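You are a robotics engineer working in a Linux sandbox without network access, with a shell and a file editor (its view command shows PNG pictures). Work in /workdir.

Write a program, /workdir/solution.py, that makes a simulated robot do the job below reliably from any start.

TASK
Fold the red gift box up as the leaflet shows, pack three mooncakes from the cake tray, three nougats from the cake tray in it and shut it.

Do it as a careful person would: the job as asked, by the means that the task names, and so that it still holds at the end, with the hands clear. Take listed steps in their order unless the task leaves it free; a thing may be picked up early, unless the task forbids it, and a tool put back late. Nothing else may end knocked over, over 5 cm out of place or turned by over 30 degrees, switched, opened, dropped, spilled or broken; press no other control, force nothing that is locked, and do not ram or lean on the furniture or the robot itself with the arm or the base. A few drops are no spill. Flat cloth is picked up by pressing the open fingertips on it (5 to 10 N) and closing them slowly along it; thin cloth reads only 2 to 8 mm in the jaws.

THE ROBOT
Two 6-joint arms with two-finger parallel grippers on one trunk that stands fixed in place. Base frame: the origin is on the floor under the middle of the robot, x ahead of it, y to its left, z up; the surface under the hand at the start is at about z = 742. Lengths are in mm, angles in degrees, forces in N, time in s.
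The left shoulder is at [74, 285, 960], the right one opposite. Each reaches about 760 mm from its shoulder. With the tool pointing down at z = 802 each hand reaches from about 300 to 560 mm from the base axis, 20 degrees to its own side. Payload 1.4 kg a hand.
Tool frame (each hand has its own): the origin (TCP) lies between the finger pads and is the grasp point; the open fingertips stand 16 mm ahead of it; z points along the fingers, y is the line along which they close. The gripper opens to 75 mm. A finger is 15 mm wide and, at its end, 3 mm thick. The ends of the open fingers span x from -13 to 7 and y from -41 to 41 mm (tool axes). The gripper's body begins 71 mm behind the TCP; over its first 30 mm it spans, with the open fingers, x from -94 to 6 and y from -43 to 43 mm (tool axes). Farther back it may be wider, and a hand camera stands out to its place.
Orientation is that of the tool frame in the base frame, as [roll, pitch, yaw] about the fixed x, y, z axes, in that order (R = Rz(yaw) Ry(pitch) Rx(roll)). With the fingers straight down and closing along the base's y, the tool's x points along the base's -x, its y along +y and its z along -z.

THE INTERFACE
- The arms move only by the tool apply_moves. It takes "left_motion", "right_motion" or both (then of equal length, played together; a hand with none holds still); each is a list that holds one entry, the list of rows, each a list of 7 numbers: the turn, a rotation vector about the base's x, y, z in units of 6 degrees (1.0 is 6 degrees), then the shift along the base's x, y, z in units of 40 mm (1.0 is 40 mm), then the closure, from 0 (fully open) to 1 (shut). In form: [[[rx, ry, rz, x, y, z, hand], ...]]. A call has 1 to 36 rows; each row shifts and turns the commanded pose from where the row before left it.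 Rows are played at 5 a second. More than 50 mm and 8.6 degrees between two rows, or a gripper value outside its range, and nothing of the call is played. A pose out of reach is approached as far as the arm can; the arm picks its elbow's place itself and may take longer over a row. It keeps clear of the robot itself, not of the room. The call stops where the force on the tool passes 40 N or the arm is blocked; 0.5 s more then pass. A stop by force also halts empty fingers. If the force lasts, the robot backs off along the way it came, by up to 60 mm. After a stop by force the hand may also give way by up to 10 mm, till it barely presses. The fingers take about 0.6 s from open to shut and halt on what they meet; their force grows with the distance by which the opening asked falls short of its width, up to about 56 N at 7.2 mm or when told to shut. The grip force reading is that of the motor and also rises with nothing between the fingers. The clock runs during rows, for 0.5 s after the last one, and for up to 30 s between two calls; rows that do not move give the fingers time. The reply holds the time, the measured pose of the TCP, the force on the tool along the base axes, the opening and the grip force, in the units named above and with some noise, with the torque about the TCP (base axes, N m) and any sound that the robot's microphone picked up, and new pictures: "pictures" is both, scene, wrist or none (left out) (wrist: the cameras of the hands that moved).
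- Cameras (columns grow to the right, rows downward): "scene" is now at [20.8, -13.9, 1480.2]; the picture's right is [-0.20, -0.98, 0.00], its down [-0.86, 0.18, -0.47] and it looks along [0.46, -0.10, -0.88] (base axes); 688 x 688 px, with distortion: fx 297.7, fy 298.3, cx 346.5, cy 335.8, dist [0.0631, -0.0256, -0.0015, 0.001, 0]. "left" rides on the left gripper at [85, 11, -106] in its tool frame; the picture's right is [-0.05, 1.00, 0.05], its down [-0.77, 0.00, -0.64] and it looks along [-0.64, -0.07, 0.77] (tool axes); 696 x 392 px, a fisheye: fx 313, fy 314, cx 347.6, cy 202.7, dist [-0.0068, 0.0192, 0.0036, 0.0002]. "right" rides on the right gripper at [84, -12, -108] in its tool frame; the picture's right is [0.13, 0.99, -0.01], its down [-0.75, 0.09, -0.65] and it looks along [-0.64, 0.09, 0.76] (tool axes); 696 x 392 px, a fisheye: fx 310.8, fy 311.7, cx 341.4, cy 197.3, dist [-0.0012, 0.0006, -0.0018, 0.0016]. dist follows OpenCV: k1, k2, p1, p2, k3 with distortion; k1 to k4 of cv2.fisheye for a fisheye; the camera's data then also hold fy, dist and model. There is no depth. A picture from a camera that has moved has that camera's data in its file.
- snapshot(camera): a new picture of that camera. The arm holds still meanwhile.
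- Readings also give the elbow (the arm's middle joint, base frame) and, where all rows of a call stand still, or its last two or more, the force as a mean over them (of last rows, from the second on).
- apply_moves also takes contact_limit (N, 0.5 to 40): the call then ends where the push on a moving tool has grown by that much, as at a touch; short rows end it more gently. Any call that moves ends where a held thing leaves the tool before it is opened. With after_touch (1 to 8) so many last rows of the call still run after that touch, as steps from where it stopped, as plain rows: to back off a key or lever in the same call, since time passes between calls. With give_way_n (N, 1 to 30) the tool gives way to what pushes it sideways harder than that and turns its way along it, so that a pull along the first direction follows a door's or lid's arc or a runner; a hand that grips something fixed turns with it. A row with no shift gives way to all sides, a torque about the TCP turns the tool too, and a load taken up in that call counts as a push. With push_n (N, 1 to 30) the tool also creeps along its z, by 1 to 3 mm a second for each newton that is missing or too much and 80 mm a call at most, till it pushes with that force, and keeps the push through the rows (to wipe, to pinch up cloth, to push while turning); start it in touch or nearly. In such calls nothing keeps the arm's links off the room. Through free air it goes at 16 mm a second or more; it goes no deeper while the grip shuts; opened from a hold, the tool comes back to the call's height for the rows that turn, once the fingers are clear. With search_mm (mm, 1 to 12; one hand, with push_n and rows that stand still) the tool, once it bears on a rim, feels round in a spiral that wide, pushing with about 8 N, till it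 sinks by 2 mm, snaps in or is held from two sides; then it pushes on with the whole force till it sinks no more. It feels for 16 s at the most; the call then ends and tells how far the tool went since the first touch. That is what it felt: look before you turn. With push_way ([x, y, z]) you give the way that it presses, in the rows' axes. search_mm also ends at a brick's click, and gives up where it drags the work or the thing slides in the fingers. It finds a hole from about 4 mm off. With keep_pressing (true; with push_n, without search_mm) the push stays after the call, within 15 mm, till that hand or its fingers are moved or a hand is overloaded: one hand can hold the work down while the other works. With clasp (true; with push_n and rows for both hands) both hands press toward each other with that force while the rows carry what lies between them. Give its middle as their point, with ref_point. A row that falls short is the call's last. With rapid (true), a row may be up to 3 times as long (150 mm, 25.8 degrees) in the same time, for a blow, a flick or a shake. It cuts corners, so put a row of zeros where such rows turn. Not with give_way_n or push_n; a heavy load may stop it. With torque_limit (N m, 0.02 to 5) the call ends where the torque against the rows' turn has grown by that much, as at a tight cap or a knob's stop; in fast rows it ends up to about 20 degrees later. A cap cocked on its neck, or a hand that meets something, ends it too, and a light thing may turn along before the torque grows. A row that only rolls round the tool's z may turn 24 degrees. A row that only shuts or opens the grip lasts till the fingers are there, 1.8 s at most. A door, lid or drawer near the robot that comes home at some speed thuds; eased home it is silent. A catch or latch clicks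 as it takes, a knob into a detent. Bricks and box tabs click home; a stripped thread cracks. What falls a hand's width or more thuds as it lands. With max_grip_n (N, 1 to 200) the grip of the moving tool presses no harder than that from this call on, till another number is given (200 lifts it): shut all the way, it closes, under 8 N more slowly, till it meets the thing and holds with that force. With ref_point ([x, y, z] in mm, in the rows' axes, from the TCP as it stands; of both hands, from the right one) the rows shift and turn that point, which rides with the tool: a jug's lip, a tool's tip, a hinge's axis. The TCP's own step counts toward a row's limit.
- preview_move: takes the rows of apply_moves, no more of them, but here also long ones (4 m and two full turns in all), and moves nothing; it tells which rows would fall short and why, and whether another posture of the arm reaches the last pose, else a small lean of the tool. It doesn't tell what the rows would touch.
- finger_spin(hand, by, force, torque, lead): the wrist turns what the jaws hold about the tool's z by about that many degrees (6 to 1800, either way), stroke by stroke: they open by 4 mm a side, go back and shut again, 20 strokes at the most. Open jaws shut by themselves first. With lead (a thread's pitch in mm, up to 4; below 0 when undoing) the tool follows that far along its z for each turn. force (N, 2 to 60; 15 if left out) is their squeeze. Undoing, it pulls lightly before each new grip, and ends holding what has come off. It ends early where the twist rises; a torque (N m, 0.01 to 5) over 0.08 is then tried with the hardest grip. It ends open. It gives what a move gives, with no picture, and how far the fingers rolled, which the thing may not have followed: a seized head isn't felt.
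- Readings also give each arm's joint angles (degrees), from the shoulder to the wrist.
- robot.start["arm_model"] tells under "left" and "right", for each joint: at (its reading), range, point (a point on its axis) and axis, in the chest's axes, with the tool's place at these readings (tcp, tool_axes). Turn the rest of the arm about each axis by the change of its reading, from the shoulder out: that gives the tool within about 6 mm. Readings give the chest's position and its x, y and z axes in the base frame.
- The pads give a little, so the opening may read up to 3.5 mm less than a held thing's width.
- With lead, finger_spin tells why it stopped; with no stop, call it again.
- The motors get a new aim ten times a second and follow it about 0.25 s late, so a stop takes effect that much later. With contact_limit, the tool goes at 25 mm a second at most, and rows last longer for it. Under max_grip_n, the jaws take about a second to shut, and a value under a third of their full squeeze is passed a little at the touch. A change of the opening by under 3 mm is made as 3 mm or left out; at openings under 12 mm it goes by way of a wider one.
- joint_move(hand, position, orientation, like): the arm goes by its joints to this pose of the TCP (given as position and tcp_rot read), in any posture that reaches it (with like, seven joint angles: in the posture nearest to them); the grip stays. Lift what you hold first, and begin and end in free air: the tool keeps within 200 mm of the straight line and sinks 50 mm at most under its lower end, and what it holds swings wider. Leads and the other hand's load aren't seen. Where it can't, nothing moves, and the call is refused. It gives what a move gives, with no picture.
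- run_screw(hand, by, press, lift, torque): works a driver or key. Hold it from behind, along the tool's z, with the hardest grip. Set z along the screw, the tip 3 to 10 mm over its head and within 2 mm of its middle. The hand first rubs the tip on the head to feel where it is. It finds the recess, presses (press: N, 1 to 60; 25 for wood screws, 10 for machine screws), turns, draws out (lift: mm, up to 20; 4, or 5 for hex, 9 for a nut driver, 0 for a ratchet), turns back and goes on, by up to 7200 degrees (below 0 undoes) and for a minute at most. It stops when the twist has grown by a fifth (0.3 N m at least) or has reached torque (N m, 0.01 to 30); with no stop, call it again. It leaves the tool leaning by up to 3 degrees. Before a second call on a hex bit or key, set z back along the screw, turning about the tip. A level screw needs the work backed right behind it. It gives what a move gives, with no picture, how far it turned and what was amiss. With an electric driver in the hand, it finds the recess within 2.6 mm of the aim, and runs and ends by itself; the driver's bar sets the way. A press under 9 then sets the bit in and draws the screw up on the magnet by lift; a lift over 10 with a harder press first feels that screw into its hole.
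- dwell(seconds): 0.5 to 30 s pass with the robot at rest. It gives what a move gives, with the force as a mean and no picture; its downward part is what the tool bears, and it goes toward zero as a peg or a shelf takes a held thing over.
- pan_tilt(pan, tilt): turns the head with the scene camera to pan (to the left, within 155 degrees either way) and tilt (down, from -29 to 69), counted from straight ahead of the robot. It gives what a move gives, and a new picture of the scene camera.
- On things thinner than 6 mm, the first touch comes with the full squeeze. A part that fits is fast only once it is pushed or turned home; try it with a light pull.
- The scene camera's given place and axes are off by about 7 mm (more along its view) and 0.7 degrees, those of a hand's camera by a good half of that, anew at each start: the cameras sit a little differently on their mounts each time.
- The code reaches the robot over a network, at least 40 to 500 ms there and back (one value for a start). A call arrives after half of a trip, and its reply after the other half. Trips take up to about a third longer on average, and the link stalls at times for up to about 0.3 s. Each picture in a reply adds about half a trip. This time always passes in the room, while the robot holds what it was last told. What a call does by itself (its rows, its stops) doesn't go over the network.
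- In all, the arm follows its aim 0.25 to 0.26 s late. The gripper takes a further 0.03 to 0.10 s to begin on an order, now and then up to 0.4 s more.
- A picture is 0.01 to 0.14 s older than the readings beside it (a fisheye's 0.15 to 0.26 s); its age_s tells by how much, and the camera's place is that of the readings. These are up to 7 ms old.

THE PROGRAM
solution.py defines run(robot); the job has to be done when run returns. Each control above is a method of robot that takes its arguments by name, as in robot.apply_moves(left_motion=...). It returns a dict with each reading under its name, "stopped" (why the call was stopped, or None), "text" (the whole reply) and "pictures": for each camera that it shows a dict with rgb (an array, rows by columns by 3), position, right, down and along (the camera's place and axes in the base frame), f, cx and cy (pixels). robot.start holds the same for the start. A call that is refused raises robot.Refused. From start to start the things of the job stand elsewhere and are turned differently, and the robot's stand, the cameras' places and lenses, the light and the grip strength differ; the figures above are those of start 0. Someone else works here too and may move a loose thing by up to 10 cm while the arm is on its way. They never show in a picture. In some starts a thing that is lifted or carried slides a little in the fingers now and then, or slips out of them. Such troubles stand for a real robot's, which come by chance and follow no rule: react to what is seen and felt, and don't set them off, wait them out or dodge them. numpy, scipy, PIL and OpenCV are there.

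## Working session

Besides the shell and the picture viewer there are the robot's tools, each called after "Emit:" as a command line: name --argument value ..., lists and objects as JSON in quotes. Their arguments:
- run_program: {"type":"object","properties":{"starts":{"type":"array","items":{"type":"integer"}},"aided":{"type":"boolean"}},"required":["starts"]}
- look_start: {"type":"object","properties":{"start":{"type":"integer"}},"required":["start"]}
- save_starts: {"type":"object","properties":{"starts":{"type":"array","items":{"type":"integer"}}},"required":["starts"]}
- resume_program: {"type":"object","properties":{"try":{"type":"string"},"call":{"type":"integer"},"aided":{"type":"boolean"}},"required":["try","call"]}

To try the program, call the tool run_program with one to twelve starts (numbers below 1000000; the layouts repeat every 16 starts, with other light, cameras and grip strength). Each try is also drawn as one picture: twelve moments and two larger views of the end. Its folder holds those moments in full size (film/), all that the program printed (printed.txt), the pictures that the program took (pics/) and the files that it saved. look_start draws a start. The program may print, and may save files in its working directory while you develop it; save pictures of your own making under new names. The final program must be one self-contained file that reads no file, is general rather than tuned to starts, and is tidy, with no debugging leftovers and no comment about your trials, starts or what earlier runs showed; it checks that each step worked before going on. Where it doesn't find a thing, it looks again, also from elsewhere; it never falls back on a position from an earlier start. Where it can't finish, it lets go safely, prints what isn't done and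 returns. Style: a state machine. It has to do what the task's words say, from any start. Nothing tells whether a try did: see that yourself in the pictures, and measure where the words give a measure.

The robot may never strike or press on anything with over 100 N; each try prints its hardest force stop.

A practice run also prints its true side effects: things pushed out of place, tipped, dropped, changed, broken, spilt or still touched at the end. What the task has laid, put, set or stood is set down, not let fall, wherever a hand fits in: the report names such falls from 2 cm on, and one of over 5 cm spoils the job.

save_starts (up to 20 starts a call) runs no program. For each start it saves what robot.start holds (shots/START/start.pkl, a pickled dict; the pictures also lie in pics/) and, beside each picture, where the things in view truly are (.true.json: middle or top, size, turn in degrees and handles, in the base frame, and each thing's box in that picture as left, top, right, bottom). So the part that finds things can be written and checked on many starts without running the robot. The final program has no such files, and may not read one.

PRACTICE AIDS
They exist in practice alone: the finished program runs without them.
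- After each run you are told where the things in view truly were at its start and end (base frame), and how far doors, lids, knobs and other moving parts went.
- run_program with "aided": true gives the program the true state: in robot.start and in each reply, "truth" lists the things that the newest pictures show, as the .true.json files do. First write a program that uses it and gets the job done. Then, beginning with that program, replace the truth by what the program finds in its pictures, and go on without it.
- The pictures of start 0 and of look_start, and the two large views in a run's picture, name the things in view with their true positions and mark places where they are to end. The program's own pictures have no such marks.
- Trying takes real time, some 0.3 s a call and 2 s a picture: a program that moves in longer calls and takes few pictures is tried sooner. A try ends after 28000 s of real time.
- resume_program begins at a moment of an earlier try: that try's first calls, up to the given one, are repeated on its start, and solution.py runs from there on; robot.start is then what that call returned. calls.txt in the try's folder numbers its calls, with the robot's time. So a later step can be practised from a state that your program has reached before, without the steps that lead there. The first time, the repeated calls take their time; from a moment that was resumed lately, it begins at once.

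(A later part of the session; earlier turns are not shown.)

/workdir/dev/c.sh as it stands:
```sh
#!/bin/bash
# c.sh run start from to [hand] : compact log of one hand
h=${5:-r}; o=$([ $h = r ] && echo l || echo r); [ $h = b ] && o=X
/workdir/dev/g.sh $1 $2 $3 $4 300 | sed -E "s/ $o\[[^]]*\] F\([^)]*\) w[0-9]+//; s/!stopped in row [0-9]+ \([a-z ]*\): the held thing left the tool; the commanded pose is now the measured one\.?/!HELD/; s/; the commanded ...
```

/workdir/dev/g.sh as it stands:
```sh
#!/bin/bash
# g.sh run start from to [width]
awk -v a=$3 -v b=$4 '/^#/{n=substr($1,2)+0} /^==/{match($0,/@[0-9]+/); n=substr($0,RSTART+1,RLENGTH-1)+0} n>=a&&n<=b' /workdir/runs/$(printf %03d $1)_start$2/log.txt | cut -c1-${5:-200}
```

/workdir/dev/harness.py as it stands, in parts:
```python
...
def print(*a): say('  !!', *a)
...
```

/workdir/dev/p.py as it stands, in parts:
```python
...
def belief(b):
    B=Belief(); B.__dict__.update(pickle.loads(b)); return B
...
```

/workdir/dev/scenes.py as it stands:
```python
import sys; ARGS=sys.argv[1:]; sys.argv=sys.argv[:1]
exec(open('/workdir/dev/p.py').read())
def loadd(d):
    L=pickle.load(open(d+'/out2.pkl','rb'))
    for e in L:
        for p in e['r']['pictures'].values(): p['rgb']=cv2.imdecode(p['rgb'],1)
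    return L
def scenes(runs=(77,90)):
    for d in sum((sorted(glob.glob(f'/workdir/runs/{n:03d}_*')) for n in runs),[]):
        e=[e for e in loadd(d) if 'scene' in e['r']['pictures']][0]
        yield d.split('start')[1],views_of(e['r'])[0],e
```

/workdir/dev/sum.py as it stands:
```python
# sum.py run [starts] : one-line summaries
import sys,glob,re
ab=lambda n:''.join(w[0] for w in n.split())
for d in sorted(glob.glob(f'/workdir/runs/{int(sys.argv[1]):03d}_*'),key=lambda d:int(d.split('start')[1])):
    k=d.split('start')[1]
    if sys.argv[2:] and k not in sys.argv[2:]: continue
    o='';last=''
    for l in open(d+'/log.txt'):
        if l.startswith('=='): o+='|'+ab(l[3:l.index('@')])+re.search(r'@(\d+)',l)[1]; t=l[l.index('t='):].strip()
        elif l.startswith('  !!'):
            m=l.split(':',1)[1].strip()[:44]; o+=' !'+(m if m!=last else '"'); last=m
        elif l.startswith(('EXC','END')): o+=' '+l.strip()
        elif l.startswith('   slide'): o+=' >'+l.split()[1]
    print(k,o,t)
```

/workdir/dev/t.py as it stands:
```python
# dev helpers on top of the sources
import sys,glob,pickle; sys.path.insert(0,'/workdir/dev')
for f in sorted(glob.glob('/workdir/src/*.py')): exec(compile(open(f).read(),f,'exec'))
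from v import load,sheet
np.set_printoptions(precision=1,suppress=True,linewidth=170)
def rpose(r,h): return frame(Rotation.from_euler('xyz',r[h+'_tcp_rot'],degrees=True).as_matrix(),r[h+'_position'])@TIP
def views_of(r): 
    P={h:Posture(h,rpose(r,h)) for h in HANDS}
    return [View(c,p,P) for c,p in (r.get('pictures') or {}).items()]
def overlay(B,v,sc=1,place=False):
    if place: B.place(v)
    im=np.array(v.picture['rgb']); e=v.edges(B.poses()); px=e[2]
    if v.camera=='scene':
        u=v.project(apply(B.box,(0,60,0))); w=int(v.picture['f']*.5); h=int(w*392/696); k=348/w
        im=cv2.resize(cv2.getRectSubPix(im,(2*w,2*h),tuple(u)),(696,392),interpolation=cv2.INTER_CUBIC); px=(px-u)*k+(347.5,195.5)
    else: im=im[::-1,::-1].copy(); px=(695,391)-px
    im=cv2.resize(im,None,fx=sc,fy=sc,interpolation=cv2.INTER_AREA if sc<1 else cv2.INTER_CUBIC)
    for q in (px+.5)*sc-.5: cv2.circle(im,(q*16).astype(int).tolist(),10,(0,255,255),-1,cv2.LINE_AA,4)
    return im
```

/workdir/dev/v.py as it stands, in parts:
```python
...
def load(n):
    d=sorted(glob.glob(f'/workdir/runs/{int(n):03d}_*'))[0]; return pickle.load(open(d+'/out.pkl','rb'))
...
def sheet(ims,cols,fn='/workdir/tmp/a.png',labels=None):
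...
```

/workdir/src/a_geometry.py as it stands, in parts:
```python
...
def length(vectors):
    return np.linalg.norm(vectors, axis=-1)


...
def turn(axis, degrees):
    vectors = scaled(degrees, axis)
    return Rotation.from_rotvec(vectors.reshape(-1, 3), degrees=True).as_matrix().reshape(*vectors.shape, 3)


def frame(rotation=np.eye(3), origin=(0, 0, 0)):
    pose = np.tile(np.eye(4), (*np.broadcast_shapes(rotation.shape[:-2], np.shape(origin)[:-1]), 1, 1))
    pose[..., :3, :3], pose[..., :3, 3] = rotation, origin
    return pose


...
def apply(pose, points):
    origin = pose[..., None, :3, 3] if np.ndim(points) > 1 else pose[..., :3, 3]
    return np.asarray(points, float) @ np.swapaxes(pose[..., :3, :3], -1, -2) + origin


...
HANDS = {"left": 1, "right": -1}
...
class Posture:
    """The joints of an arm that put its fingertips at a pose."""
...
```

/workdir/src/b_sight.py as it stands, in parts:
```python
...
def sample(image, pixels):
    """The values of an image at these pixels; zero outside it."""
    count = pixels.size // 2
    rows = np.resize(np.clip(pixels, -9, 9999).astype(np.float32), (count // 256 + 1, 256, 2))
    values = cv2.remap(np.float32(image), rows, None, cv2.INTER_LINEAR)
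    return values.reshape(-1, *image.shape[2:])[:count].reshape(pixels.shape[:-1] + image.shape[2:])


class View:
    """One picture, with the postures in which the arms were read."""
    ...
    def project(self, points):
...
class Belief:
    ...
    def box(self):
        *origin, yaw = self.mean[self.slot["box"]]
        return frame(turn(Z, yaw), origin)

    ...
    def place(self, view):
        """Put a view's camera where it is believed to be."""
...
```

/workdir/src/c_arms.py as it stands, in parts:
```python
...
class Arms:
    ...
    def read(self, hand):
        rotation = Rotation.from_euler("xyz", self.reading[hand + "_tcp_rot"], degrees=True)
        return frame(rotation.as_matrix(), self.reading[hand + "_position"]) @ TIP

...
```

Emit:
run_program --starts '[1,4,5,8,10,12,13,14]' --aided true

```text
start 1: the program ran to its end; ended at 917 s after 391 calls; force stops 0; side effects: gift tray was pushed out of place; picture: runs/093_start1/film.png
truly, at the start (base frame, mm): red gift box middle [413.0, 233.0, 745.0], turned 19.0 degrees; mooncake middle [613.0, -84.0, 757.0], turned -177.0 degrees; red gift box inside top [412.0, 234.0, 746.0], turned 19.0 degrees; mooncake middle [491.0, -69.0, 757.0], turned 30.0 degrees; mooncake middle [554.0, -17.0, 757.0], turned -10.0 degrees; nougat middle [530.0, -161.0, 757.0], turned -153.0 degrees; nougat middle [466.0, -217.0, 757.0], turned 30.0 degrees; nougat middle [429.0, -140.0, 757.0], turned -101.0 degrees; red gift box left side middle [291.0, 192.0, 745.0], turned to 0.0 degrees (shut 90.0, open 0.0); red gift box left front ear middle [328.0, 85.0, 745.0], turned to -0.0 degrees (shut 90.0, open 0.0); cake tray middle [517.0, -118.0, 749.0], turned -49.0 degrees;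 red gift box left back ear middle [256.0, 298.0, 745.0], turned to 0.0 degrees (shut 90.0, open 0.0); red gift box front wall middle [449.0, 125.0, 745.0], turned to -0.0 degrees (shut 90.0, open 0.0); red gift box wall top middle [459.0, 97.0, 745.0], turned to -0.0 degrees (shut 90.0, open 0.0); red gift box inner wall middle [468.0, 69.0, 745.0], turned to -0.0 degrees (shut 90.0, open 0.0); red gift box back wall middle [377.0, 340.0, 745.0], turned to -0.0 degrees (shut 90.0, open 0.0)
truly, at the end (base frame, mm): red gift box middle [392.0, 17.0, 745.0], turned 10.0 degrees; mooncake middle [607.0, -336.0, 757.0], turned -179.0 degrees; red gift box inside top [392.0, 19.0, 746.0], turned 10.0 degrees; mooncake middle [485.0, -318.0, 757.0], turned 29.0 degrees; mooncake middle [550.0, -268.0, 757.0], turned -11.0 degrees; nougat middle [523.0, -411.0, 757.0], turned -154.0 degrees; nougat middle [458.0, -466.0, 757.0], turned 29.0 degrees; nougat middle [421.0, -388.0, 757.0], turned -103.0 degrees; red gift box lid flap middle [337.0, 337.0, 745.0], turned to 0.0 degrees (shut 90.0, open 0.0)
truly, parts that move: red gift box left side turns from 90 (shut) to 0 (open) degrees: 0 at the start, 0 to 135.2 on the way, 70.8 at the end; red gift box left front ear turns from 90 (shut) to 0 (open) degrees: -0 at the start, -1.8 to 153.4 on the way, 89.8 at the end; red gift box left back ear turns from 90 (shut) to 0 (open) degrees: 0 at the start, -1.7 to 137.3 on the way, 79.6 at the end; red gift box front wall turns from 90 (shut) to 0 (open) degrees: -0 at the start, -0 to 6.8 on the way, 0 at the end; red gift box wall top turns from 90 (shut) to 0 (open) degrees: -0 at the start, -0.2 to 14.9 on the way, -0.1 at the end; red gift box inner wall turns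 from 90 (shut) to 0 (open) degrees: -0 at the start, -0 to 14.5 on the way, 0.1 at the end; red gift box back wall turns from 90 (shut) to 0 (open) degrees: -0 at the start, -0 to 0.6 on the way, -0 at the end; red gift box lid flap turns from 90 (shut) to 0 (open) degrees: -0 at the start, -0 to -0 on the way, 0 at the end

start 4: the program ran to its end; ended at 1128 s after 576 calls; force stops 5, the hardest at 55 N; side effects: gift tray was pushed out of place; picture: runs/093_start4/film.png
truly, at the start (base frame, mm): red gift box middle [476.0, 291.0, 751.0], turned 27.0 degrees; mooncake middle [488.0, 0.0, 765.0], turned 160.0 degrees; red gift box inside top [476.0, 292.0, 753.0], turned 27.0 degrees; mooncake middle [582.0, 12.0, 765.0], turned -34.0 degrees; mooncake middle [385.0, 14.0, 765.0], turned 105.0 degrees; nougat middle [403.0, -85.0, 764.0], turned 63.0 degrees; nougat middle [503.0, -77.0, 764.0], turned 35.0 degrees; nougat middle [583.0, -97.0, 764.0], turned -152.0 degrees; red gift box left side middle [362.0, 233.0, 751.0], turned to 0.0 degrees (shut 90.0, open 0.0); red gift box left front ear middle [413.0, 132.0, 751.0], turned to -0.0 degrees (shut 90.0, open 0.0); red gift box left back ear middle [311.0, 333.0, 751.0], turned to 0.0 degrees (shut 90.0, open 0.0); red gift box front wall middle [528.0, 190.0, 751.0], turned to -0.0 degrees (shut 90.0, open 0.0); red gift box wall top middle [541.0, 163.0, 751.0], turned to -0.0 degrees (shut 90.0, open 0.0); red gift box back wall middle [425.0, 392.0, 751.0], turned to -0.0 degrees (shut 90.0, open 0.0); red gift box inner wall middle [555.0, 137.0, 751.0], turned to 0.0 degrees (shut 90.0, open 0.0); red gift box left lid wing middle [270.0, 438.0, 751.0], turned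 to 0.0 degrees (shut 90.0, open 0.0)
truly, at the end (base frame, mm): red gift box middle [401.0, -47.0, 752.0], turned 5.0 degrees; mooncake middle [480.0, -294.0, 765.0], turned 160.0 degrees; red gift box inside top [401.0, -46.0, 753.0], turned 5.0 degrees; mooncake middle [574.0, -282.0, 765.0], turned -33.0 degrees; mooncake middle [377.0, -282.0, 765.0], turned 105.0 degrees; nougat middle [396.0, -380.0, 764.0], turned 63.0 degrees; nougat middle [496.0, -372.0, 764.0], turned 36.0 degrees; nougat middle [577.0, -390.0, 764.0], turned -151.0 degrees
truly, parts that move: red gift box left side turns from 90 (shut) to 0 (open) degrees: 0 at the start, 0 to 137.4 on the way, 86.2 at the end; red gift box left front ear turns from 90 (shut) to 0 (open) degrees: -0 at the start, -5.7 to 158.1 on the way, 88.3 at the end; red gift box left back ear turns from 90 (shut) to 0 (open) degrees: 0 at the start, -5.7 to 146.6 on the way, 85.4 at the end; red gift box front wall turns from 90 (shut) to 0 (open) degrees: -0 at the start, -0 to 99.1 on the way, 57.2 at the end; red gift box wall top turns from 90 (shut) to 0 (open) degrees: -0 at the start, -0 to 90.3 on the way, 48.1 at the end; red gift box back wall turns from 90 (shut) to 0 (open) degrees: -0 at the start, -0.1 to 1.2 on the way, 0 at the end; red gift box inner wall turns from 90 (shut) to 0 (open) degrees: 0 at the start, 0 to 95.4 on the way, 56 at the end; red gift box left lid wing turns from 90 (shut) to 0 (open) degrees: 0 at the start, 0 to 0 on the way, 0 at the end

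start 5: the program ran to its end; ended at 533 s after 203 calls; force stops 0; side effects: gift tray was pushed out of place; picture: runs/093_start5/film.png
truly, at the start (base frame, mm): red gift box middle [379.0, 260.0, 747.0], turned 18.0 degrees; mooncake middle [483.0, -72.0, 759.0], turned -155.0 degrees; red gift box inside top [379.0, 262.0, 748.0], turned 18.0 degrees; mooncake middle [331.0, -15.0, 759.0], turned -87.0 degrees; mooncake middle [392.0, 13.0, 759.0], turned -72.0 degrees; nougat middle [346.0, -89.0, 759.0], turned -74.0 degrees; nougat middle [420.0, -83.0, 759.0], turned -156.0 degrees; nougat middle [488.0, 0.0, 759.0], turned -15.0 degrees; red gift box front wall middle [415.0, 153.0, 747.0], turned to -0.0 degrees (shut 90.0, open 0.0); red gift box left front ear middle [293.0, 114.0, 747.0], turned to -0.0 degrees (shut 90.0, open 0.0); red gift box left side middle [258.0, 220.0, 747.0], turned to 0.0 degrees (shut 90.0, open 0.0); cake tray middle [414.0, -50.0, 751.0], turned 96.0 degrees; red gift box wall top middle [424.0, 124.0, 747.0], turned to -0.0 degrees (shut 90.0, open 0.0); red gift box inner wall middle [433.0, 97.0, 747.0], turned to -0.0 degrees (shut 90.0, open 0.0); red gift box back wall middle [344.0, 368.0, 747.0], turned to -0.0 degrees (shut 90.0, open 0.0); red gift box left back ear middle [223.0, 327.0, 747.0], turned to 0.0 degrees (shut 90.0, open 0.0)
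truly, at the end (base frame, mm): red gift box middle [378.0, 0.0, 747.0], turned 14.0 degrees; mooncake middle [489.0, -351.0, 759.0], turned -156.0 degrees; red gift box inside top [378.0, 1.0, 748.0], turned 14.0 degrees; mooncake middle [339.0, -291.0, 759.0], turned -88.0 degrees; mooncake middle [401.0, -263.0, 759.0], turned -73.0 degrees; nougat middle [352.0, -365.0, 759.0], turned -75.0 degrees; nougat middle [427.0, -360.0, 759.0], turned -157.0 degrees; nougat middle [496.0, -278.0, 759.0], turned -16.0 degrees
truly, parts that move: red gift box front wall turns from 90 (shut) to 0 (open) degrees: -0 at the start, -0 to 0.2 on the way, 0.1 at the end; red gift box left front ear turns from 90 (shut) to 0 (open) degrees: -0 at the start, -1.9 to 0.1 on the way, -1.3 at the end; red gift box left side turns from 90 (shut) to 0 (open) degrees: 0 at the start, 0 to 135.3 on the way, 79.9 at the end; red gift box wall top turns from 90 (shut) to 0 (open) degrees: -0 at the start, -0 to -0 on the way, 0 at the end; red gift box inner wall turns from 90 (shut) to 0 (open) degrees: -0 at the start, -0 to -0 on the way, 0 at the end; red gift box back wall turns from 90 (shut) to 0 (open) degrees: -0 at the start, -0 to 0.2 on the way, 0 at the end; red gift box left back ear turns from 90 (shut) to 0 (open) degrees: 0 at the start, -1.9 to 0 on the way, -1.3 at the end; red gift box lid flap turns from 90 (shut) to 0 (open) degrees: -0 at the start, -0 to -0 on the way, -0 at the end

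start 8: the program ran to its end; ended at 1222 s after 538 calls; force stops 7, the hardest at 48 N; side effects: gift tray was pushed out of place; picture: runs/093_start8/film.png
truly, at the start (base frame, mm): red gift box middle [284.0, 386.0, 743.0], turned 5.0 degrees; mooncake middle [400.0, -37.0, 756.0], turned 130.0 degrees; red gift box inside top [283.0, 388.0, 744.0], turned 5.0 degrees; mooncake middle [338.0, -94.0, 756.0], turned -64.0 degrees; mooncake middle [419.0, 53.0, 756.0], turned 132.0 degrees; nougat middle [351.0, 23.0, 755.0], turned -23.0 degrees; nougat middle [470.0, -23.0, 755.0], turned 133.0 degrees; nougat middle [277.0, -24.0, 755.0], turned 50.0 degrees; red gift box wall top middle [296.0, 243.0, 743.0], turned to -0.0 degrees (shut 90.0, open 0.0); red gift box inner wall middle [298.0, 214.0, 743.0], turned to -0.0 degrees (shut 90.0, open 0.0); red gift box front wall middle [293.0, 273.0, 743.0], turned to -0.0 degrees (shut 90.0, open 0.0); red gift box right front ear middle [421.0, 285.0, 743.0], turned to 0.0 degrees (shut 90.0, open 0.0); red gift box left front ear middle [165.0, 263.0, 743.0], turned to -0.0 degrees (shut 90.0, open 0.0); red gift box right side middle [411.0, 397.0, 743.0], turned to 0.0 degrees (shut 90.0, open 0.0); red gift box left side middle [156.0, 375.0, 743.0], turned to 0.0 degrees (shut 90.0, open 0.0); red gift box back wall middle [274.0, 499.0, 743.0], turned to -0.0 degrees (shut 90.0, open 0.0)
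truly, at the end (base frame, mm): red gift box middle [350.0, -22.0, 743.0], turned 16.0 degrees; mooncake middle [413.0, -308.0, 756.0], turned 129.0 degrees; red gift box inside top [350.0, -21.0, 744.0], turned 16.0 degrees; mooncake middle [350.0, -363.0, 756.0], turned -66.0 degrees; mooncake middle [434.0, -218.0, 756.0], turned 130.0 degrees; nougat middle [365.0, -246.0, 755.0], turned -25.0 degrees; nougat middle [483.0, -295.0, 755.0], turned 132.0 degrees; nougat middle [290.0, -292.0, 755.0], turned 48.0 degrees; red gift box lid flap middle [259.0, 289.0, 743.0], turned to 0.0 degrees (shut 90.0, open 0.0)
truly, parts that move: red gift box wall top turns from 90 (shut) to 0 (open) degrees: -0 at the start, -0.1 to 145.1 on the way, 86.9 at the end; red gift box inner wall turns from 90 (shut) to 0 (open) degrees: -0 at the start, -6.4 to 15.4 on the way, 1.5 at the end; red gift box front wall turns from 90 (shut) to 0 (open) degrees: -0 at the start, -0 to 93.5 on the way, 21.9 at the end; red gift box right front ear turns from 90 (shut) to 0 (open) degrees: 0 at the start, -2.4 to 135.5 on the way, 99.4 at the end; red gift box left front ear turns from 90 (shut) to 0 (open) degrees: -0 at the start, -1.6 to 139.3 on the way, 81.5 at the end; red gift box right side turns from 90 (shut) to 0 (open) degrees: 0 at the start, 0 to 135.6 on the way, 80 at the end; red gift box left side turns from 90 (shut) to 0 (open) degrees: 0 at the start, 0 to 135.1 on the way, 66 at the end; red gift box back wall turns from 90 (shut) to 0 (open) degrees: -0 at the start, -0.1 to 9.9 on the way, -0 at the end

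start 10: the program ran to its end; ended at 780 s after 374 calls; force stops 0; side effects: gift tray was pushed out of place; picture: runs/093_start10/film.png
truly, at the start (base frame, mm): red gift box middle [415.0, 233.0, 734.0], turned -10.0 degrees; mooncake middle [451.0, -131.0, 746.0], turned 131.0 degrees; red gift box inside top [416.0, 235.0, 735.0], turned -10.0 degrees; mooncake middle [532.0, -129.0, 746.0], turned -103.0 degrees; mooncake middle [324.0, -192.0, 746.0], turned -1.0 degrees; nougat middle [415.0, -199.0, 747.0], turned 136.0 degrees; nougat middle [362.0, -130.0, 747.0], turned -172.0 degrees; nougat middle [491.0, -221.0, 747.0], turned 3.0 degrees; red gift box inner wall middle [386.0, 63.0, 734.0], turned to 0.0 degrees (shut 90.0, open 0.0); red gift box wall top middle [391.0, 92.0, 734.0], turned to -0.0 degrees (shut 90.0, open 0.0); red gift box front wall middle [396.0, 122.0, 734.0], turned to -0.0 degrees (shut 90.0, open 0.0); red gift box left front ear middle [270.0, 144.0, 734.0], turned to -0.0 degrees (shut 90.0, open 0.0); red gift box left side middle [289.0, 255.0, 734.0], turned to 0.0 degrees (shut 90.0, open 0.0); red gift box right front ear middle [522.0, 101.0, 734.0], turned to -0.0 degrees (shut 90.0, open 0.0); cake tray middle [433.0, -165.0, 738.0], turned -100.0 degrees; red gift box right side middle [542.0, 211.0, 734.0], turned to 0.0 degrees (shut 90.0, open 0.0)
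truly, at the end (base frame, mm): red gift box middle [402.0, -32.0, 734.0], turned -10.0 degrees; mooncake middle [451.0, -306.0, 746.0], turned 131.0 degrees; red gift box inside top [403.0, -31.0, 735.0], turned -10.0 degrees; mooncake middle [531.0, -304.0, 746.0], turned -103.0 degrees; mooncake middle [324.0, -367.0, 746.0], turned -1.0 degrees; nougat middle [414.0, -373.0, 747.0], turned 136.0 degrees; nougat middle [363.0, -305.0, 747.0], turned -172.0 degrees; nougat middle [491.0, -396.0, 747.0], turned 3.0 degrees
truly, parts that move: red gift box inner wall turns from 90 (shut) to 0 (open) degrees: 0 at the start, 0 to 0.1 on the way, 0.1 at the end; red gift box wall top turns from 90 (shut) to 0 (open) degrees: -0 at the start, -0 to 0.1 on the way, 0.1 at the end; red gift box front wall turns from 90 (shut) to 0 (open) degrees: -0 at the start, -0 to 0.1 on the way, 0.1 at the end; red gift box left front ear turns from 90 (shut) to 0 (open) degrees: -0 at the start, -4.5 to 134.1 on the way, 78.4 at the end; red gift box left side turns from 90 (shut) to 0 (open) degrees: 0 at the start, 0 to 136.8 on the way, 80.3 at the end; red gift box right front ear turns from 90 (shut) to 0 (open) degrees: -0 at the start, -4 to 148.8 on the way, 87.2 at the end; red gift box right side turns from 90 (shut) to 0 (open) degrees: 0 at the start, 0 to 136.5 on the way, 81 at the end; red gift box left lid wing turns from 90 (shut) to 0 (open) degrees: 0 at the start, 0 to 0.1 on the way, 0.1 at the end

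start 12: the program ran to its end; ended at 458 s after 221 calls; force stops 0; side effects: gift tray was pushed out of place; picture: runs/093_start12/film.png
truly, at the start (base frame, mm): red gift box middle [447.0, 215.0, 738.0], turned -32.0 degrees; mooncake middle [342.0, -143.0, 751.0], turned 85.0 degrees; red gift box inside top [448.0, 216.0, 739.0], turned -32.0 degrees; mooncake middle [339.0, -335.0, 751.0], turned -158.0 degrees; mooncake middle [272.0, -193.0, 751.0], turned 94.0 degrees; nougat middle [383.0, -219.0, 750.0], turned 90.0 degrees; nougat middle [296.0, -254.0, 750.0], turned 10.0 degrees; nougat middle [430.0, -295.0, 750.0], turned 28.0 degrees; red gift box inner wall middle [356.0, 68.0, 738.0], turned to 0.0 degrees (shut 90.0, open 0.0); red gift box wall top middle [372.0, 93.0, 738.0], turned to -0.0 degrees (shut 90.0, open 0.0); red gift box left front ear middle [279.0, 186.0, 738.0], turned to -0.0 degrees (shut 90.0, open 0.0); cake tray middle [339.0, -241.0, 743.0], turned -147.0 degrees; red gift box front wall middle [387.0, 118.0, 738.0], turned to -0.0 degrees (shut 90.0, open 0.0); red gift box left side middle [338.0, 282.0, 738.0], turned to 0.0 degrees (shut 90.0, open 0.0); red gift box right front ear middle [497.0, 52.0, 738.0], turned to -0.0 degrees (shut 90.0, open 0.0); red gift box right side middle [556.0, 147.0, 738.0], turned to 0.0 degrees (shut 90.0, open 0.0)
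truly, at the end (base frame, mm): red gift box middle [395.0, -12.0, 738.0], turned -46.0 degrees; mooncake middle [397.0, -286.0, 751.0], turned 83.0 degrees; red gift box inside top [397.0, -11.0, 740.0], turned -46.0 degrees; mooncake middle [388.0, -477.0, 751.0], turned -160.0 degrees; mooncake middle [326.0, -333.0, 751.0], turned 92.0 degrees; nougat middle [435.0, -363.0, 750.0], turned 88.0 degrees; nougat middle [348.0, -395.0, 750.0], turned 8.0 degrees; nougat middle [480.0, -440.0, 750.0], turned 26.0 degrees; cake tray middle [391.0, -383.0, 743.0], turned -149.0 degrees
truly, parts that move: red gift box inner wall turns from 90 (shut) to 0 (open) degrees: 0 at the start, 0 to 0 on the way, 0 at the end; red gift box wall top turns from 90 (shut) to 0 (open) degrees: -0 at the start, -0.1 to -0 on the way, -0 at the end; red gift box left front ear turns from 90 (shut) to 0 (open) degrees: -0 at the start, -0 to 1.1 on the way, 0.2 at the end; red gift box front wall turns from 90 (shut) to 0 (open) degrees: -0 at the start, -0 to 0.1 on the way, 0 at the end; red gift box left side turns from 90 (shut) to 0 (open) degrees: 0 at the start, 0 to 131.9 on the way, 77.1 at the end; red gift box right front ear turns from 90 (shut) to 0 (open) degrees: -0 at the start, -2.9 to 0.2 on the way, -1.1 at the end; red gift box right side turns from 90 (shut) to 0 (open) degrees: 0 at the start, 0 to 135.9 on the way, 80.2 at the end; red gift box left back ear turns from 90 (shut) to 0 (open) degrees: 0 at the start, 0 to 0.5 on the way, 0.2 at the end

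start 13: the program ran to its end; ended at 712 s after 333 calls; force stops 0; side effects: none; picture: runs/093_start13/film.png
truly, at the start (base frame, mm): red gift box middle [336.0, 107.0, 747.0], turned -4.0 degrees; mooncake middle [421.0, -296.0, 759.0], turned 152.0 degrees; red gift box inside top [337.0, 109.0, 748.0], turned -4.0 degrees; mooncake middle [400.0, -202.0, 759.0], turned 96.0 degrees; mooncake middle [360.0, -268.0, 759.0], turned -112.0 degrees; nougat middle [518.0, -353.0, 758.0], turned 167.0 degrees; nougat middle [482.0, -229.0, 758.0], turned -148.0 degrees; nougat middle [546.0, -259.0, 758.0], turned 141.0 degrees; red gift box front wall middle [328.0, -6.0, 747.0], turned to -0.0 degrees (shut 90.0, open 0.0); red gift box wall top middle [326.0, -35.0, 747.0], turned to -0.0 degrees (shut 90.0, open 0.0); red gift box left front ear middle [200.0, 5.0, 747.0], turned to -0.0 degrees (shut 90.0, open 0.0); red gift box inner wall middle [324.0, -65.0, 747.0], turned to -0.0 degrees (shut 90.0, open 0.0); red gift box left side middle [209.0, 117.0, 747.0], turned to 0.0 degrees (shut 90.0, open 0.0); red gift box right front ear middle [456.0, -14.0, 747.0], turned to 0.0 degrees (shut 90.0, open 0.0); red gift box right side middle [464.0, 98.0, 747.0], turned to 0.0 degrees (shut 90.0, open 0.0); red gift box back wall middle [345.0, 220.0, 747.0], turned to -0.0 degrees (shut 90.0, open 0.0)
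truly, at the end (base frame, mm): red gift box middle [338.0, 49.0, 747.0], turned 5.0 degrees; mooncake middle [426.0, -309.0, 759.0], turned 153.0 degrees; red gift box inside top [338.0, 51.0, 748.0], turned 5.0 degrees; mooncake middle [404.0, -216.0, 759.0], turned 97.0 degrees; mooncake middle [365.0, -282.0, 759.0], turned -111.0 degrees; nougat middle [525.0, -364.0, 758.0], turned 169.0 degrees; nougat middle [486.0, -242.0, 758.0], turned -146.0 degrees; nougat middle [550.0, -269.0, 758.0], turned 143.0 degrees; red gift box lid flap middle [311.0, 373.0, 747.0], turned to 0.0 degrees (shut 90.0, open 0.0); red gift box left lid wing middle [202.0, 263.0, 747.0], turned to 0.1 degrees (shut 90.0, open 0.0)
truly, parts that move: red gift box front wall turns from 90 (shut) to 0 (open) degrees: -0 at the start, -0 to 0.2 on the way, 0.1 at the end; red gift box wall top turns from 90 (shut) to 0 (open) degrees: -0 at the start, -0 to -0 on the way, 0 at the end; red gift box left front ear turns from 90 (shut) to 0 (open) degrees: -0 at the start, -0.1 to 147.9 on the way, 86.5 at the end; red gift box inner wall turns from 90 (shut) to 0 (open) degrees: -0 at the start, -0 to 0.1 on the way, 0.1 at the end; red gift box left side turns from 90 (shut) to 0 (open) degrees: 0 at the start, 0 to 134 on the way, 74.8 at the end; red gift box right front ear turns from 90 (shut) to 0 (open) degrees: 0 at the start, -2.2 to 140.5 on the way, 82.2 at the end; red gift box right side turns from 90 (shut) to 0 (open) degrees: 0 at the start, 0 to 135.5 on the way, 70.3 at the end; red gift box back wall turns from 90 (shut) to 0 (open) degrees: -0 at the start, -0 to -0 on the way, 0 at the end

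start 14: the program ran to its end; ended at 531 s after 231 calls; force stops 2, the hardest at 40 N; side effects: gift tray was pushed out of place; picture: runs/093_start14/film.png
truly, at the start (base frame, mm): red gift box middle [384.0, 240.0, 733.0], turned -180.0 degrees; mooncake middle [379.0, -302.0, 746.0], turned -159.0 degrees; red gift box inside top [384.0, 238.0, 735.0], turned -180.0 degrees; mooncake middle [326.0, -172.0, 746.0], turned 82.0 degrees; mooncake middle [401.0, -233.0, 746.0], turned 178.0 degrees; nougat middle [293.0, -277.0, 745.0], turned 106.0 degrees; nougat middle [491.0, -281.0, 745.0], turned -2.0 degrees; nougat middle [445.0, -352.0, 745.0], turned 173.0 degrees; red gift box right lid wing middle [267.0, 15.0, 733.0], turned to 0.0 degrees (shut 90.0, open 0.0); cake tray middle [398.0, -263.0, 737.0], turned -116.0 degrees; red gift box right back ear middle [257.0, 127.0, 733.0], turned to 0.0 degrees (shut 90.0, open 0.0); red gift box lid middle [385.0, 18.0, 733.0], turned to 0.0 degrees (shut 90.0, open 0.0); red gift box lid flap middle [385.0, -85.0, 733.0], turned to -0.0 degrees (shut 90.0, open 0.0); red gift box back wall middle [385.0, 126.0, 733.0], turned to -0.0 degrees (shut 90.0, open 0.0); red gift box right side middle [256.0, 239.0, 733.0], turned to 0.0 degrees (shut 90.0, open 0.0); red gift box left lid wing middle [502.0, 15.0, 733.0], turned to 0.0 degrees (shut 90.0, open 0.0)
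truly, at the end (base frame, mm): red gift box middle [481.0, 99.0, 733.0], turned 161.0 degrees; mooncake middle [376.0, -398.0, 746.0], turned -159.0 degrees; red gift box inside top [480.0, 97.0, 735.0], turned 161.0 degrees; mooncake middle [322.0, -268.0, 746.0], turned 83.0 degrees; mooncake middle [397.0, -329.0, 746.0], turned 178.0 degrees; nougat middle [289.0, -374.0, 745.0], turned 107.0 degrees; nougat middle [488.0, -376.0, 745.0], turned -2.0 degrees; nougat middle [442.0, -448.0, 745.0], turned 173.0 degrees
truly, parts that move: red gift box right lid wing turns from 90 (shut) to 0 (open) degrees: 0 at the start, 0 to 0.3 on the way, 0.3 at the end; red gift box right back ear turns from 90 (shut) to 0 (open) degrees: 0 at the start, 0 to 0.4 on the way, 0.3 at the end; red gift box lid turns from 90 (shut) to 0 (open) degrees: 0 at the start, 0 to 0 on the way, -0 at the end; red gift box lid flap turns from 90 (shut) to 0 (open) degrees: -0 at the start, -0 to 0.1 on the way, -0 at the end; red gift box back wall turns from 90 (shut) to 0 (open) degrees: -0 at the start, -0 to -0 on the way, 0 at the end; red gift box right side turns from 90 (shut) to 0 (open) degrees: 0 at the start, 0 to 36.3 on the way, 14.2 at the end; red gift box left lid wing turns from 90 (shut) to 0 (open) degrees: 0 at the start, 0 to 0.1 on the way, 0.1 at the end; red gift box right front ear turns from 90 (shut) to 0 (open) degrees: -0 at the start, -0 to 0.4 on the way, 0.1 at the end
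```

```bash
cd /workdir && python dev/sum.py 93 | sed 's/!the fingertip slipped off the card.s edge/!SLIP/g; s/END stuck.*|e/STUCK /' | cut -c1-700
```

```text
1 |fb27|ft30|ct49|rs70 >(400,-30,20) !SLIP|rs99|r106 >(400,-30,19)|rs134|rs155|te175|te197|te217|te236 >(380,-30,0)|rf274|rf298|rf322|rf347|rf368|rf390 STUCK 391 t=917 cpu=98
4 |fb27|ft30|ct49 >(460,0,26)|rs86 !stopped in row 10 (left hand): the force on |rs98|r105 !SLIP|rs118|r125|rs142 >(420,-30,30)|rs179|te198|te219|te240 >(380,0,-0)|te274|rf295 !stopped in row 2 (right hand): the force on |rf319|r326 >(380,-90,9) !stopped in row 1 (right hand): the force on |rf402|r409 !"|rf450|r457|rf534 !"|rf568|r575 STUCK 576 t=1128 cpu=107
5 |fb26|ft29|ct48 >(440,0,18) >(380,0,12)|rs99 >(380,0,11) !SLIP|rs126|r133 >(380,0,13)|rs162 !a hand fell short of its goal|rs163|r170 !"|rs171|r178 !"|rs179|r186 !"|rs187|r194 !"|rs195|r202 STUCK 203 t=532 cpu=97
8 |fb26|ft29|ct48 >(360,90,6) >(380,90,15) !SLIP|rs86|r93 !stopped in row 9 (left hand): the force on t|rs105|r112 !stopped in row 12 (left hand): the force on |rs123|r130 !a hand fell short of its goal|rs148|r155 >(340,30,11)|rs191 >(420,90,17)|te226|te247|te269 >(320,60,17)|te302|rf326|rf350 !stopped in row 1 (left hand): the force on t|rf355|r362 !"|rf367|r374 >(340,-30,18) !stopped in row 1 (right hand): the force on |rf433|r440 !stopped in row 4 (right hand): the force on |rf482|r489 !stopped in row 1 (right hand): the force on |rf530|r537 STUCK 538 t=1222 cpu=196
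10 |fb27|ft30|ct48 >(400,0,-10) !SLIP|rs76|r83|rs102|rs124 >(340,-30,-11)|rs163 >(420,-30,-8)|te196|te217|te239|te259 !"|rf271|r278 !"|rf290|r297 !"|rf309|r316 !"|rf328|r335 !"|rf347|r354 !"|rf366|r373 STUCK 374 t=780 cpu=122
12 |fb27|ft30|ct48 !SLIP|rs61|r68 !"|rs82|r89 !"|rs100|r107 !"|rs118|r125 !"|rs138|r145 !"|rs156|r163|rs185 >(380,-30,-48)|rs220 STUCK 221 t=458 cpu=44
13 |fb27|ft30 !the tray is not in sight|ct44|r51 >(380,90,-3)|rs84 >(340,30,15)|rs122 >(420,60,11)|te156|te177|te197 >(320,60,4)|te231 !SLIP|rf241|r248 !"|rf258|r265 !"|rf275|r282 !"|rf292|r299 !"|rf309|r316 !"|rf325|r332 STUCK 333 t=712 cpu=143
14 |fb27|ft30|ct47 !stopped in row 11 (right hand): the force on|rs61|r68 !stopped in row 13 (right hand): the force on|rs79|r86|rs109 >(440,120,165) !SLIP|rs135|r142 !"|rs156|r163 !"|rs177 !a hand fell short of its goal|r181|r188 !SLIP|rs200|r207|rs230 STUCK 231 t=531 cpu=105
```

```bash
cd /workdir && dev/c.sh 93 12 51 61 b | cut -c1-150; echo; dev/c.sh 93 10 262 271 b | cut -c1-150; echo;  dev/c.sh 93 4 89 98 b | cut -c1-220; echo; dev/c.sh 93 14 50 61 b | cut -c1-220; echo; dev/c.sh 93 1 277 298 b | cut -c1-150; cat dev/pr.py
```

```text
#52 r[75 -31 5] F(0 -0 1) w0
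#53 r[75 -34 0] F(4 4 2) w0
#54 r[74 -34 0] F(-2 -2 3) w0
#55 r[74 -34 -0] F(-4 -4 6) w0
#56 r[70 -42 -9] F(-0 -0 21) w0 B(446,214,-32)
#57 l[-123 -1 6] F(0 1 2) w72
#58 l[-124 0 2] F(-3 -2 2) w72
#59 l[-124 0 2] F(-1 1 5) w72
#60 l[-124 0 1] F(-1 1 12) w72
#61 l[-34 31 44] F(-0 1 -2) w72 r[62 -47 -11] F(7 -2 24) w0 B(462,211,-39)
  !! raise sides: the fingertip slipped off the card's edge
== raise sides @61 t=145 cpu=26

#263 l[0 62 3] F(-4 1 2) w0
#264 l[-0 64 0] F(2 -2 3) w0
#265 l[-0 64 0] F(-1 -0 3) w0
#266 l[-0 63 0] F(-1 0 5) w0
#267 l[-0 63 -0] F(-1 1 7) w0
#268 l[-3 66 -3] F(-1 0 22) w0
#269 r[-0 -165 11] F(-0 -1 16) w72
#270 r[0 -166 10] F(-1 -2 23) w72
#271 l[-1 58 -1] F(1 5 19) w0 r[22 -96 56] F(3 0 -2) w72 B(406,-33,-10)
  !! raise front: the fingertip slipped off the card's edge
== raise front @271 t=598 cpu=89

#90 l[77 1 5] F(-1 -0 0) w0
#91 l[76 1 2] F(-0 0 4) w0 B(468,39,26)
#92 l[75 0 2] F(-7 4 4) w0
#93 l[74 4 -3] F(2 -0 21) w0
#94 r[-123 -0 6] F(-3 -2 2) w72
#95 r[-126 -1 1] F(-3 -3 1) w72
#96 r[-127 -1 0] F(-2 -2 3) w72
#97 r[-126 -2 0] F(-2 -2 6) w72
#98 l[73 -0 2] F(1 1 4) w0 r[-106 -0 4] F(0 1 -1) w72 !stopped in row 10 (left hand): the force on the tool passed its limit at 40 N (the readings are from after the stop) B(484,48,26) ls=13
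  !! raise sides: stopped in row 10 (left hand): the force on the tool passed its limit at 40 N (the readings are from after the stop)
== raise sides @98 t=211 cpu=18

#51 r[77 -0 5] F(-2 -3 2) w0
#52 r[77 1 2] F(-4 -7 5) w0
#53 r[77 1 1] F(-4 -8 8) w0
#54 r[80 8 -4] F(-1 1 20) w0
#55 l[-123 -0 6] F(-0 0 2) w72
#56 l[-123 -2 2] F(-4 -0 1) w72
#57 l[-124 -2 1] F(1 0 3) w72
#58 l[-124 -2 1] F(2 0 4) w72
#59 l[-124 -2 1] F(-0 0 6) w72
#60 l[-124 -1 0] F(-1 1 8) w72
#61 l[-105 -3 4] F(-5 0 0) w72 r[73 1 3] F(2 4 3) w0 !stopped in row 11 (right hand): the force on the tool passed its limit at 40 N (the readings are from after the stop) B(336,239,-178) ls=1
  !! raise sides: stopped in row 11 (right hand): the force on the tool passed its limit at 40 N (the readings are from after the stop)
== raise sides @61 t=133 cpu=14

#278 l[-0 62 4] F(0 0 1) w0
#279 l[-1 63 3] F(-4 2 4) w0
#280 l[-1 62 2] F(-5 3 10) w0
#281 l[-6 68 -1] F(4 -2 20) w0
#282 r[-0 -166 6] F(-5 -2 1) w72
#283 r[1 -167 3] F(1 -0 1) w72
#284 r[1 -166 1] F(-5 -2 1) w72
#285 r[1 -166 -0] F(-4 -2 3) w72
#286 r[1 -166 -0] F(5 1 3) w72
#287 r[1 -167 -0] F(4 1 5) w72
#288 l[-4 64 0] F(-0 6 25) w0 r[1 -144 33] F(-1 -13 3) w73 B(402,-13,9) iw=14 wt=15 fw=3
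#289 l[-6 70 -1] F(0 -1 18) w0 r[2 -170 25] F(-2 -0 0) w72 iw=0 wt=0 fw=0
#290 l[-6 70 -1] F(2 -1 19) w0 r[1 -169 4] F(-5 0 1) w72
#291 l[-6 70 -1] F(-1 -2 22) w0 r[0 -27 87] F(3 0 2) w25
#293 l[-6 70 -1] F(2 -2 21) w0 r[-0 -123 97] F(5 2 -1) w42 B(402,-12,9) wt=1 iw=1
#294 l[-6 71 17] F(-0 -0 -2) w0 B(401,-12,9)
#295 l[-59 69 156] F(3 -2 0) w75 r[-117 -243 157] F(2 1 0) w75
   sv 0.98 (391,-11,10)e(-10,1,-1,1)
== raise front @298 t=687 cpu=80
# prise statistics
import sys,glob,re
for run in sys.argv[1:]:
  for d in sorted(glob.glob(f'/workdir/runs/{int(run):03d}_*'),key=lambda d:int(d.split('start')[1])):
    L=open(d+'/log.txt').read().split('\n')
    for i,l in enumerate(L):
        m=re.match(r'   ways (\w)\((-?\d+,-?1,-?\d+,\d+,\d+)\)',l)
        if not m: continue
        j=next(k for k in range(i,len(L)) if L[k].startswith('==')); S=L[i+1:j]
        two=[k for k,s in enumerate(S) if ' l[' in s and ' r[' in s]
        if not two: continue
        f=lambda s:(lambda q:q[1].replace('.0','')+' F'+q[2] if q else '')(re.search(' '+m[1]+r'(\[.*?\]) F(\(.*?\))',s))+''.join(' '+x for x in re.findall(r'\b((?:ls|rs|iw|wt|fw|llw|rlw|lf)=-?\d+)',s))
        r=lambda s:re.sub(r'(-?\d+\.\d)(?= )',lambda q:'%.0f'%float(q[1]),s)
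        print(d.split('start')[1],S[two[0]].split()[0],m[1],m[2],'SLIP' if any('slipped' in s for s in S) else 'ok',r(' | '.join(f(S[k]) for k in [two[0]-1]+two[:2])))
```

```bash
cd /workdir && for k in 10 13 1 4 5 8 12 14; do echo $k $(grep -h "^   tray" runs/093_start$k/log.txt | cut -c9-); done; grep -h -A1 -B3 "^#263 " runs/093_start10/log.txt | cut -c1-150 | grep ways; dev/c.sh 93 13 232 241 b | cut -c1-150; python dev/p.py 93.10 261-262 -s 0.8
```

```text
10 (449,-169,80)(212,294) 0.78 e(16,-4) mmmnnn (448,-179,80)(194,290) 0.46 e(15,-14) mmmnnn (449,-178,81)(192,275) 0.29 e(16,-13) mmmnnn (450,-359,80)(199,276) 0.31 e(17,-20) mmmnnnn
13 (458,-261,65)(193,288) 0.61 e(4,10) mmmnnn (455,-270,66)(183,285) 0.43 e(1,1) mmmnnn (474,-276,66)(174,265) 0.27 e(20,-5) mmmnnn (480,-374,66)(174,265) 0.27 e(26,-103) mmmmnnnn
1 (519,-129,131)(204,291) 0.64 e(2,-11) mmmnnn (515,-132,131)(209,292) 0.38 e(-2,-14) mmmnnn (514,-133,131)(202,282) 0.59 e(-3,-15) mmmnnn (498,-376,130)(204,291) 0.39 e(-12,-8) mmmnnn
4 (496,-46,86)(201,294) 0.75 e(2,-9) mmmnnn (497,-48,87)(203,292) 0.45 e(3,-11) mmmnnn (503,-49,87)(198,282) 0.26 e(9,-12) mmmnnn (490,-346,88)(204,276) 0.39 e(4,-15) mmnnn
5 (423,-54,95)(212,265) 0.64 e(9,-4) mmmnnn (423,-62,95)(201,262) 0.57 e(9,-12) mmmnnn (425,-63,95)(201,248) 0.32 e(11,-13) mmmnnn (422,-343,94)(202,261) 0.50 e(1,-15) mmmnnn
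8 (364,-11,123)(210,276) 0.65 e(-6,7) mmmnnn (382,-15,122)(210,242) 0.49 e(12,3) mmmnnn (369,-20,123)(208,257) 0.43 e(-1,-2) mmmmnnn (384,-289,123)(210,255) 0.33 e(0,-7) mmmnnn
12 (342,-249,34)(204,294) 0.54 e(3,-8) mmmnnn (342,-251,33)(205,294) 0.66 e(3,-10) mmmnnn (338,-256,31)(203,279) 0.82 e(-1,-15) mmnnn (385,-390,32)(203,281) 0.58 e(-6,-7) mmmnnn
14 (398,-273,64)(201,289) 0.54 e(0,-10) mmmnnn (398,-276,65)(200,280) 0.44 e(0,-13) mmmnnn (403,-280,65)(203,276) 0.35 e(5,-17) mmmnnn (396,-373,65)(203,281) 0.39 e(2,-14) mmmnnn
   ways r(0,-1,0,6,72)6 l(0,62)14
#232 l[-0 62 70] F(0 1 1) w0 r[-0 -165 70] F(-0 1 -0) w72
   ways r(0,-1,0,6,72)6 l(0,62)14
#235 l[-0 62 4] F(-3 2 2) w0
#236 l[-1 64 2] F(2 -0 3) w0
#237 l[-1 63 1] F(-1 3 9) w0
#238 l[-3 68 -1] F(0 -2 22) w0
#239 r[0 -165 11] F(2 1 14) w72
#240 r[0 -166 10] F(0 0 20) w72
#241 l[-1 62 -0] F(-3 4 19) w0 r[17 -96 54] F(0 -1 -2) w72 B(344,48,5)
  !! raise front: the fingertip slipped off the card's edge
== raise front @241 t=553 cpu=122
```

View /workdir/tmp/a.png

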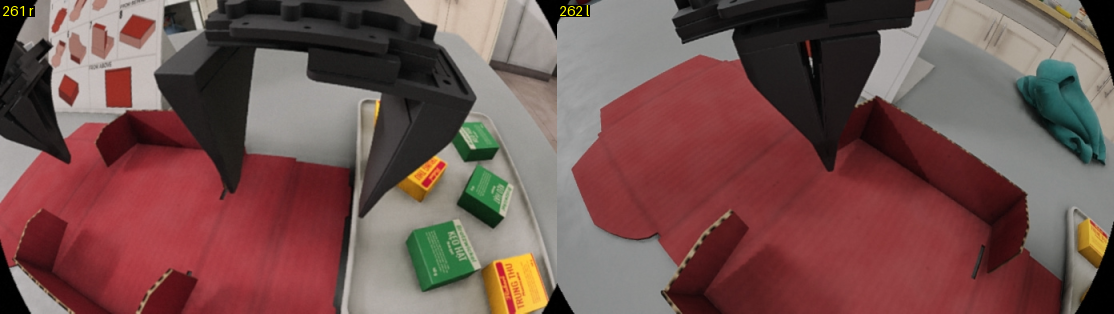

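```bash
cd /workdir && cat dev/tv.py; for k in 10 13 1 4 5 8 12 14; do python - <<E
import pickle
L=pickle.load(open('runs/093_start$k/out2.pkl','rb'))
print($k,[e['n'] for e in L if 'right' in e['r']['pictures'] and 29<e['n']<50], L[30]['T'].get('cake tray'))
E
done
```

```text
# tray/cake fits on logged pictures: tv.py run start:call ...
exec(open('/workdir/dev/scenes.py').read())
ims=[];lab=[]
for a in ARGS[1:]:
    k,n=map(int,a.split(':')); e=[e for e in loadd('/workdir/runs/%03d_start%d'%(int(ARGS[0]),k)) if e['n']<=n and e['B']][-1]
    B=belief(e['B']); v=B.place(views_of(e['r'])[0]); lv=B.box[2,3]-1.5; t=e['T']['cake tray']
    C=find_cakes(v,lv+4); T=fit_tray(v,np.r_[t['centre'][:2],lv],C,40); im=v.picture['rgb'].copy()
    for p in v.project(rim_balls(T)[:,:3]): cv2.circle(im,p.astype(int).tolist(),2,(0,0,255),-1)
    for c in C: cv2.putText(im,'%s%.1f'%(c.kind[0],c.match),v.project(c.foot).astype(int).tolist(),0,.5,(255,0,255),1)
    ims.append(cv2.resize(im[:392,:688],None,fx=.7,fy=.7,interpolation=cv2.INTER_AREA)); lab.append('%s %.2f'%(a,T.match))
sheet(ims,min(3,len(ims)),labels=lab)
10 [32, 34, 48] {'name': 'cake tray', 'centre': [433.0, -165.0, 738.0], 'size': [194.0, 273.0, 12.0], 'yaw': -100.0, 'tilt': 0, 'foot_top_z': [732.0, 744.0]}
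13 [32, 34, 44] {'name': 'cake tray', 'centre': [454.0, -271.0, 751.0], 'size': [176.0, 284.0, 12.0], 'yaw': 64.0, 'tilt': 0, 'foot_top_z': [745.0, 757.0]}
1 [32, 34, 49] {'name': 'cake tray', 'centre': [517.0, -118.0, 749.0], 'size': [203.0, 286.0, 12.0], 'yaw': -49.0, 'tilt': 0, 'foot_top_z': [743.0, 755.0]}
4 [32, 34, 49] {'name': 'cake tray', 'centre': [494.0, -37.0, 756.0], 'size': [195.0, 292.0, 13.0], 'yaw': -93.0, 'tilt': 0, 'foot_top_z': [750.0, 763.0]}
5 [31, 33, 48] {'name': 'cake tray', 'centre': [414.0, -50.0, 751.0], 'size': [198.0, 260.0, 11.0], 'yaw': 96.0, 'tilt': 0, 'foot_top_z': [745.0, 756.0]}
8 [31, 33, 48] {'name': 'cake tray', 'centre': [370.0, -18.0, 747.0], 'size': [203.0, 271.0, 12.0], 'yaw': -58.0, 'tilt': 0, 'foot_top_z': [741.0, 753.0]}
12 [32, 34, 48] {'name': 'cake tray', 'centre': [339.0, -241.0, 743.0], 'size': [201.0, 277.0, 12.0], 'yaw': -147.0, 'tilt': 0, 'foot_top_z': [736.0, 749.0]}
14 [32, 34, 47] {'name': 'cake tray', 'centre': [398.0, -263.0, 737.0], 'size': [197.0, 286.0, 11.0], 'yaw': -116.0, 'tilt': 0, 'foot_top_z': [732.0, 743.0]}
```

```bash
cd /workdir && cat dev/scenes.py | head -12; cat > dev/trays.py <<'E'
# collects tray views with truth -> tmp/trays.pkl
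exec(open('/workdir/dev/scenes.py').read())
out=[]
for d in sorted(glob.glob('/workdir/runs/09[13]_*')):
    L=loadd(d); n=0
    ct=[int(m) for m in re.findall(r'== (?:clear|find) tray @(\d+)',open(d+'/log.txt').read())]
    for e in L:
        if e['B'] and ct[0]<=e['n']<=ct[-1] and 'cake tray' in e['T'] and any(t['name']=='cake tray' for t in e['r'].get('truth') or []):
            B=belief(e['B']); v=views_of(e['r'])[0]; t=e['T']['cake tray']
            if v.camera=='left' or (v.camera=='scene' and e['n']>ct[0]): continue
            B.place(v)
            if v.camera=='right' and length((v.pose[:3,3]-t['centre'])[:2])>190: continue
            out.append((d[-11:].split('/')[-1],e['n'],v.camera,v.picture,e['r'] and {h:rpose(e['r'],h) for h in HANDS},v.pose,B.box[2,3]-1.5,t))
pickle.dump(out,open('/workdir/tmp/trays.pkl','wb')); print(len(out),sum(o[2]=='scene' for o in out))
E
python dev/trays.py; cat > tmp/a2.py <<'E'
exec(open('/workdir/dev/t.py').read())
D=pickle.load(open('/workdir/tmp/trays.pkl','rb')); ims=[];lab=[]; seen=set()
for d,n,c,p,P,pose,lv,t in D[::-1]:
    if c=='scene' or d.split('t')[-1] in seen: continue
    seen.add(d.split('t')[-1]); v=View(c,p,{h:Posture(h,P[h]) for h in P}); v.pose=pose
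    x,y=np.meshgrid(np.arange(-130,130.),np.arange(-175,175.),indexing='ij'); T=frame(turn(Z,t['yaw']),np.r_[t['centre'][:2],lv+t['size'][2]])
    im=sample(p['rgb'],v.project(apply(T,np.stack([x,y,0*x],-1)))).astype(np.uint8); a,b=(int(s/2) for s in t['size'][:2])
    for s in (1,-1): im[130+s*a,175-b:175+b:12]=(0,0,255); im[130-a:130+a:12,175+s*b]=(0,0,255)
    ims.append(im); lab.append('%s %d %.0f'%(d.split('t')[-1],n,lv-t['foot_top_z'][0]))
sheet(ims[:12],4,labels=lab)
E
python tmp/a2.py
```

```text
import sys; ARGS=sys.argv[1:]; sys.argv=sys.argv[:1]
exec(open('/workdir/dev/p.py').read())
def loadd(d):
    L=pickle.load(open(d+'/out2.pkl','rb'))
    for e in L:
        for p in e['r']['pictures'].values(): p['rgb']=cv2.imdecode(p['rgb'],1)
    return L
def scenes(runs=(77,90)):
    for d in sum((sorted(glob.glob(f'/workdir/runs/{n:03d}_*')) for n in runs),[]):
        e=[e for e in loadd(d) if 'scene' in e['r']['pictures']][0]
        yield d.split('start')[1],views_of(e['r'])[0],e
70 0
```

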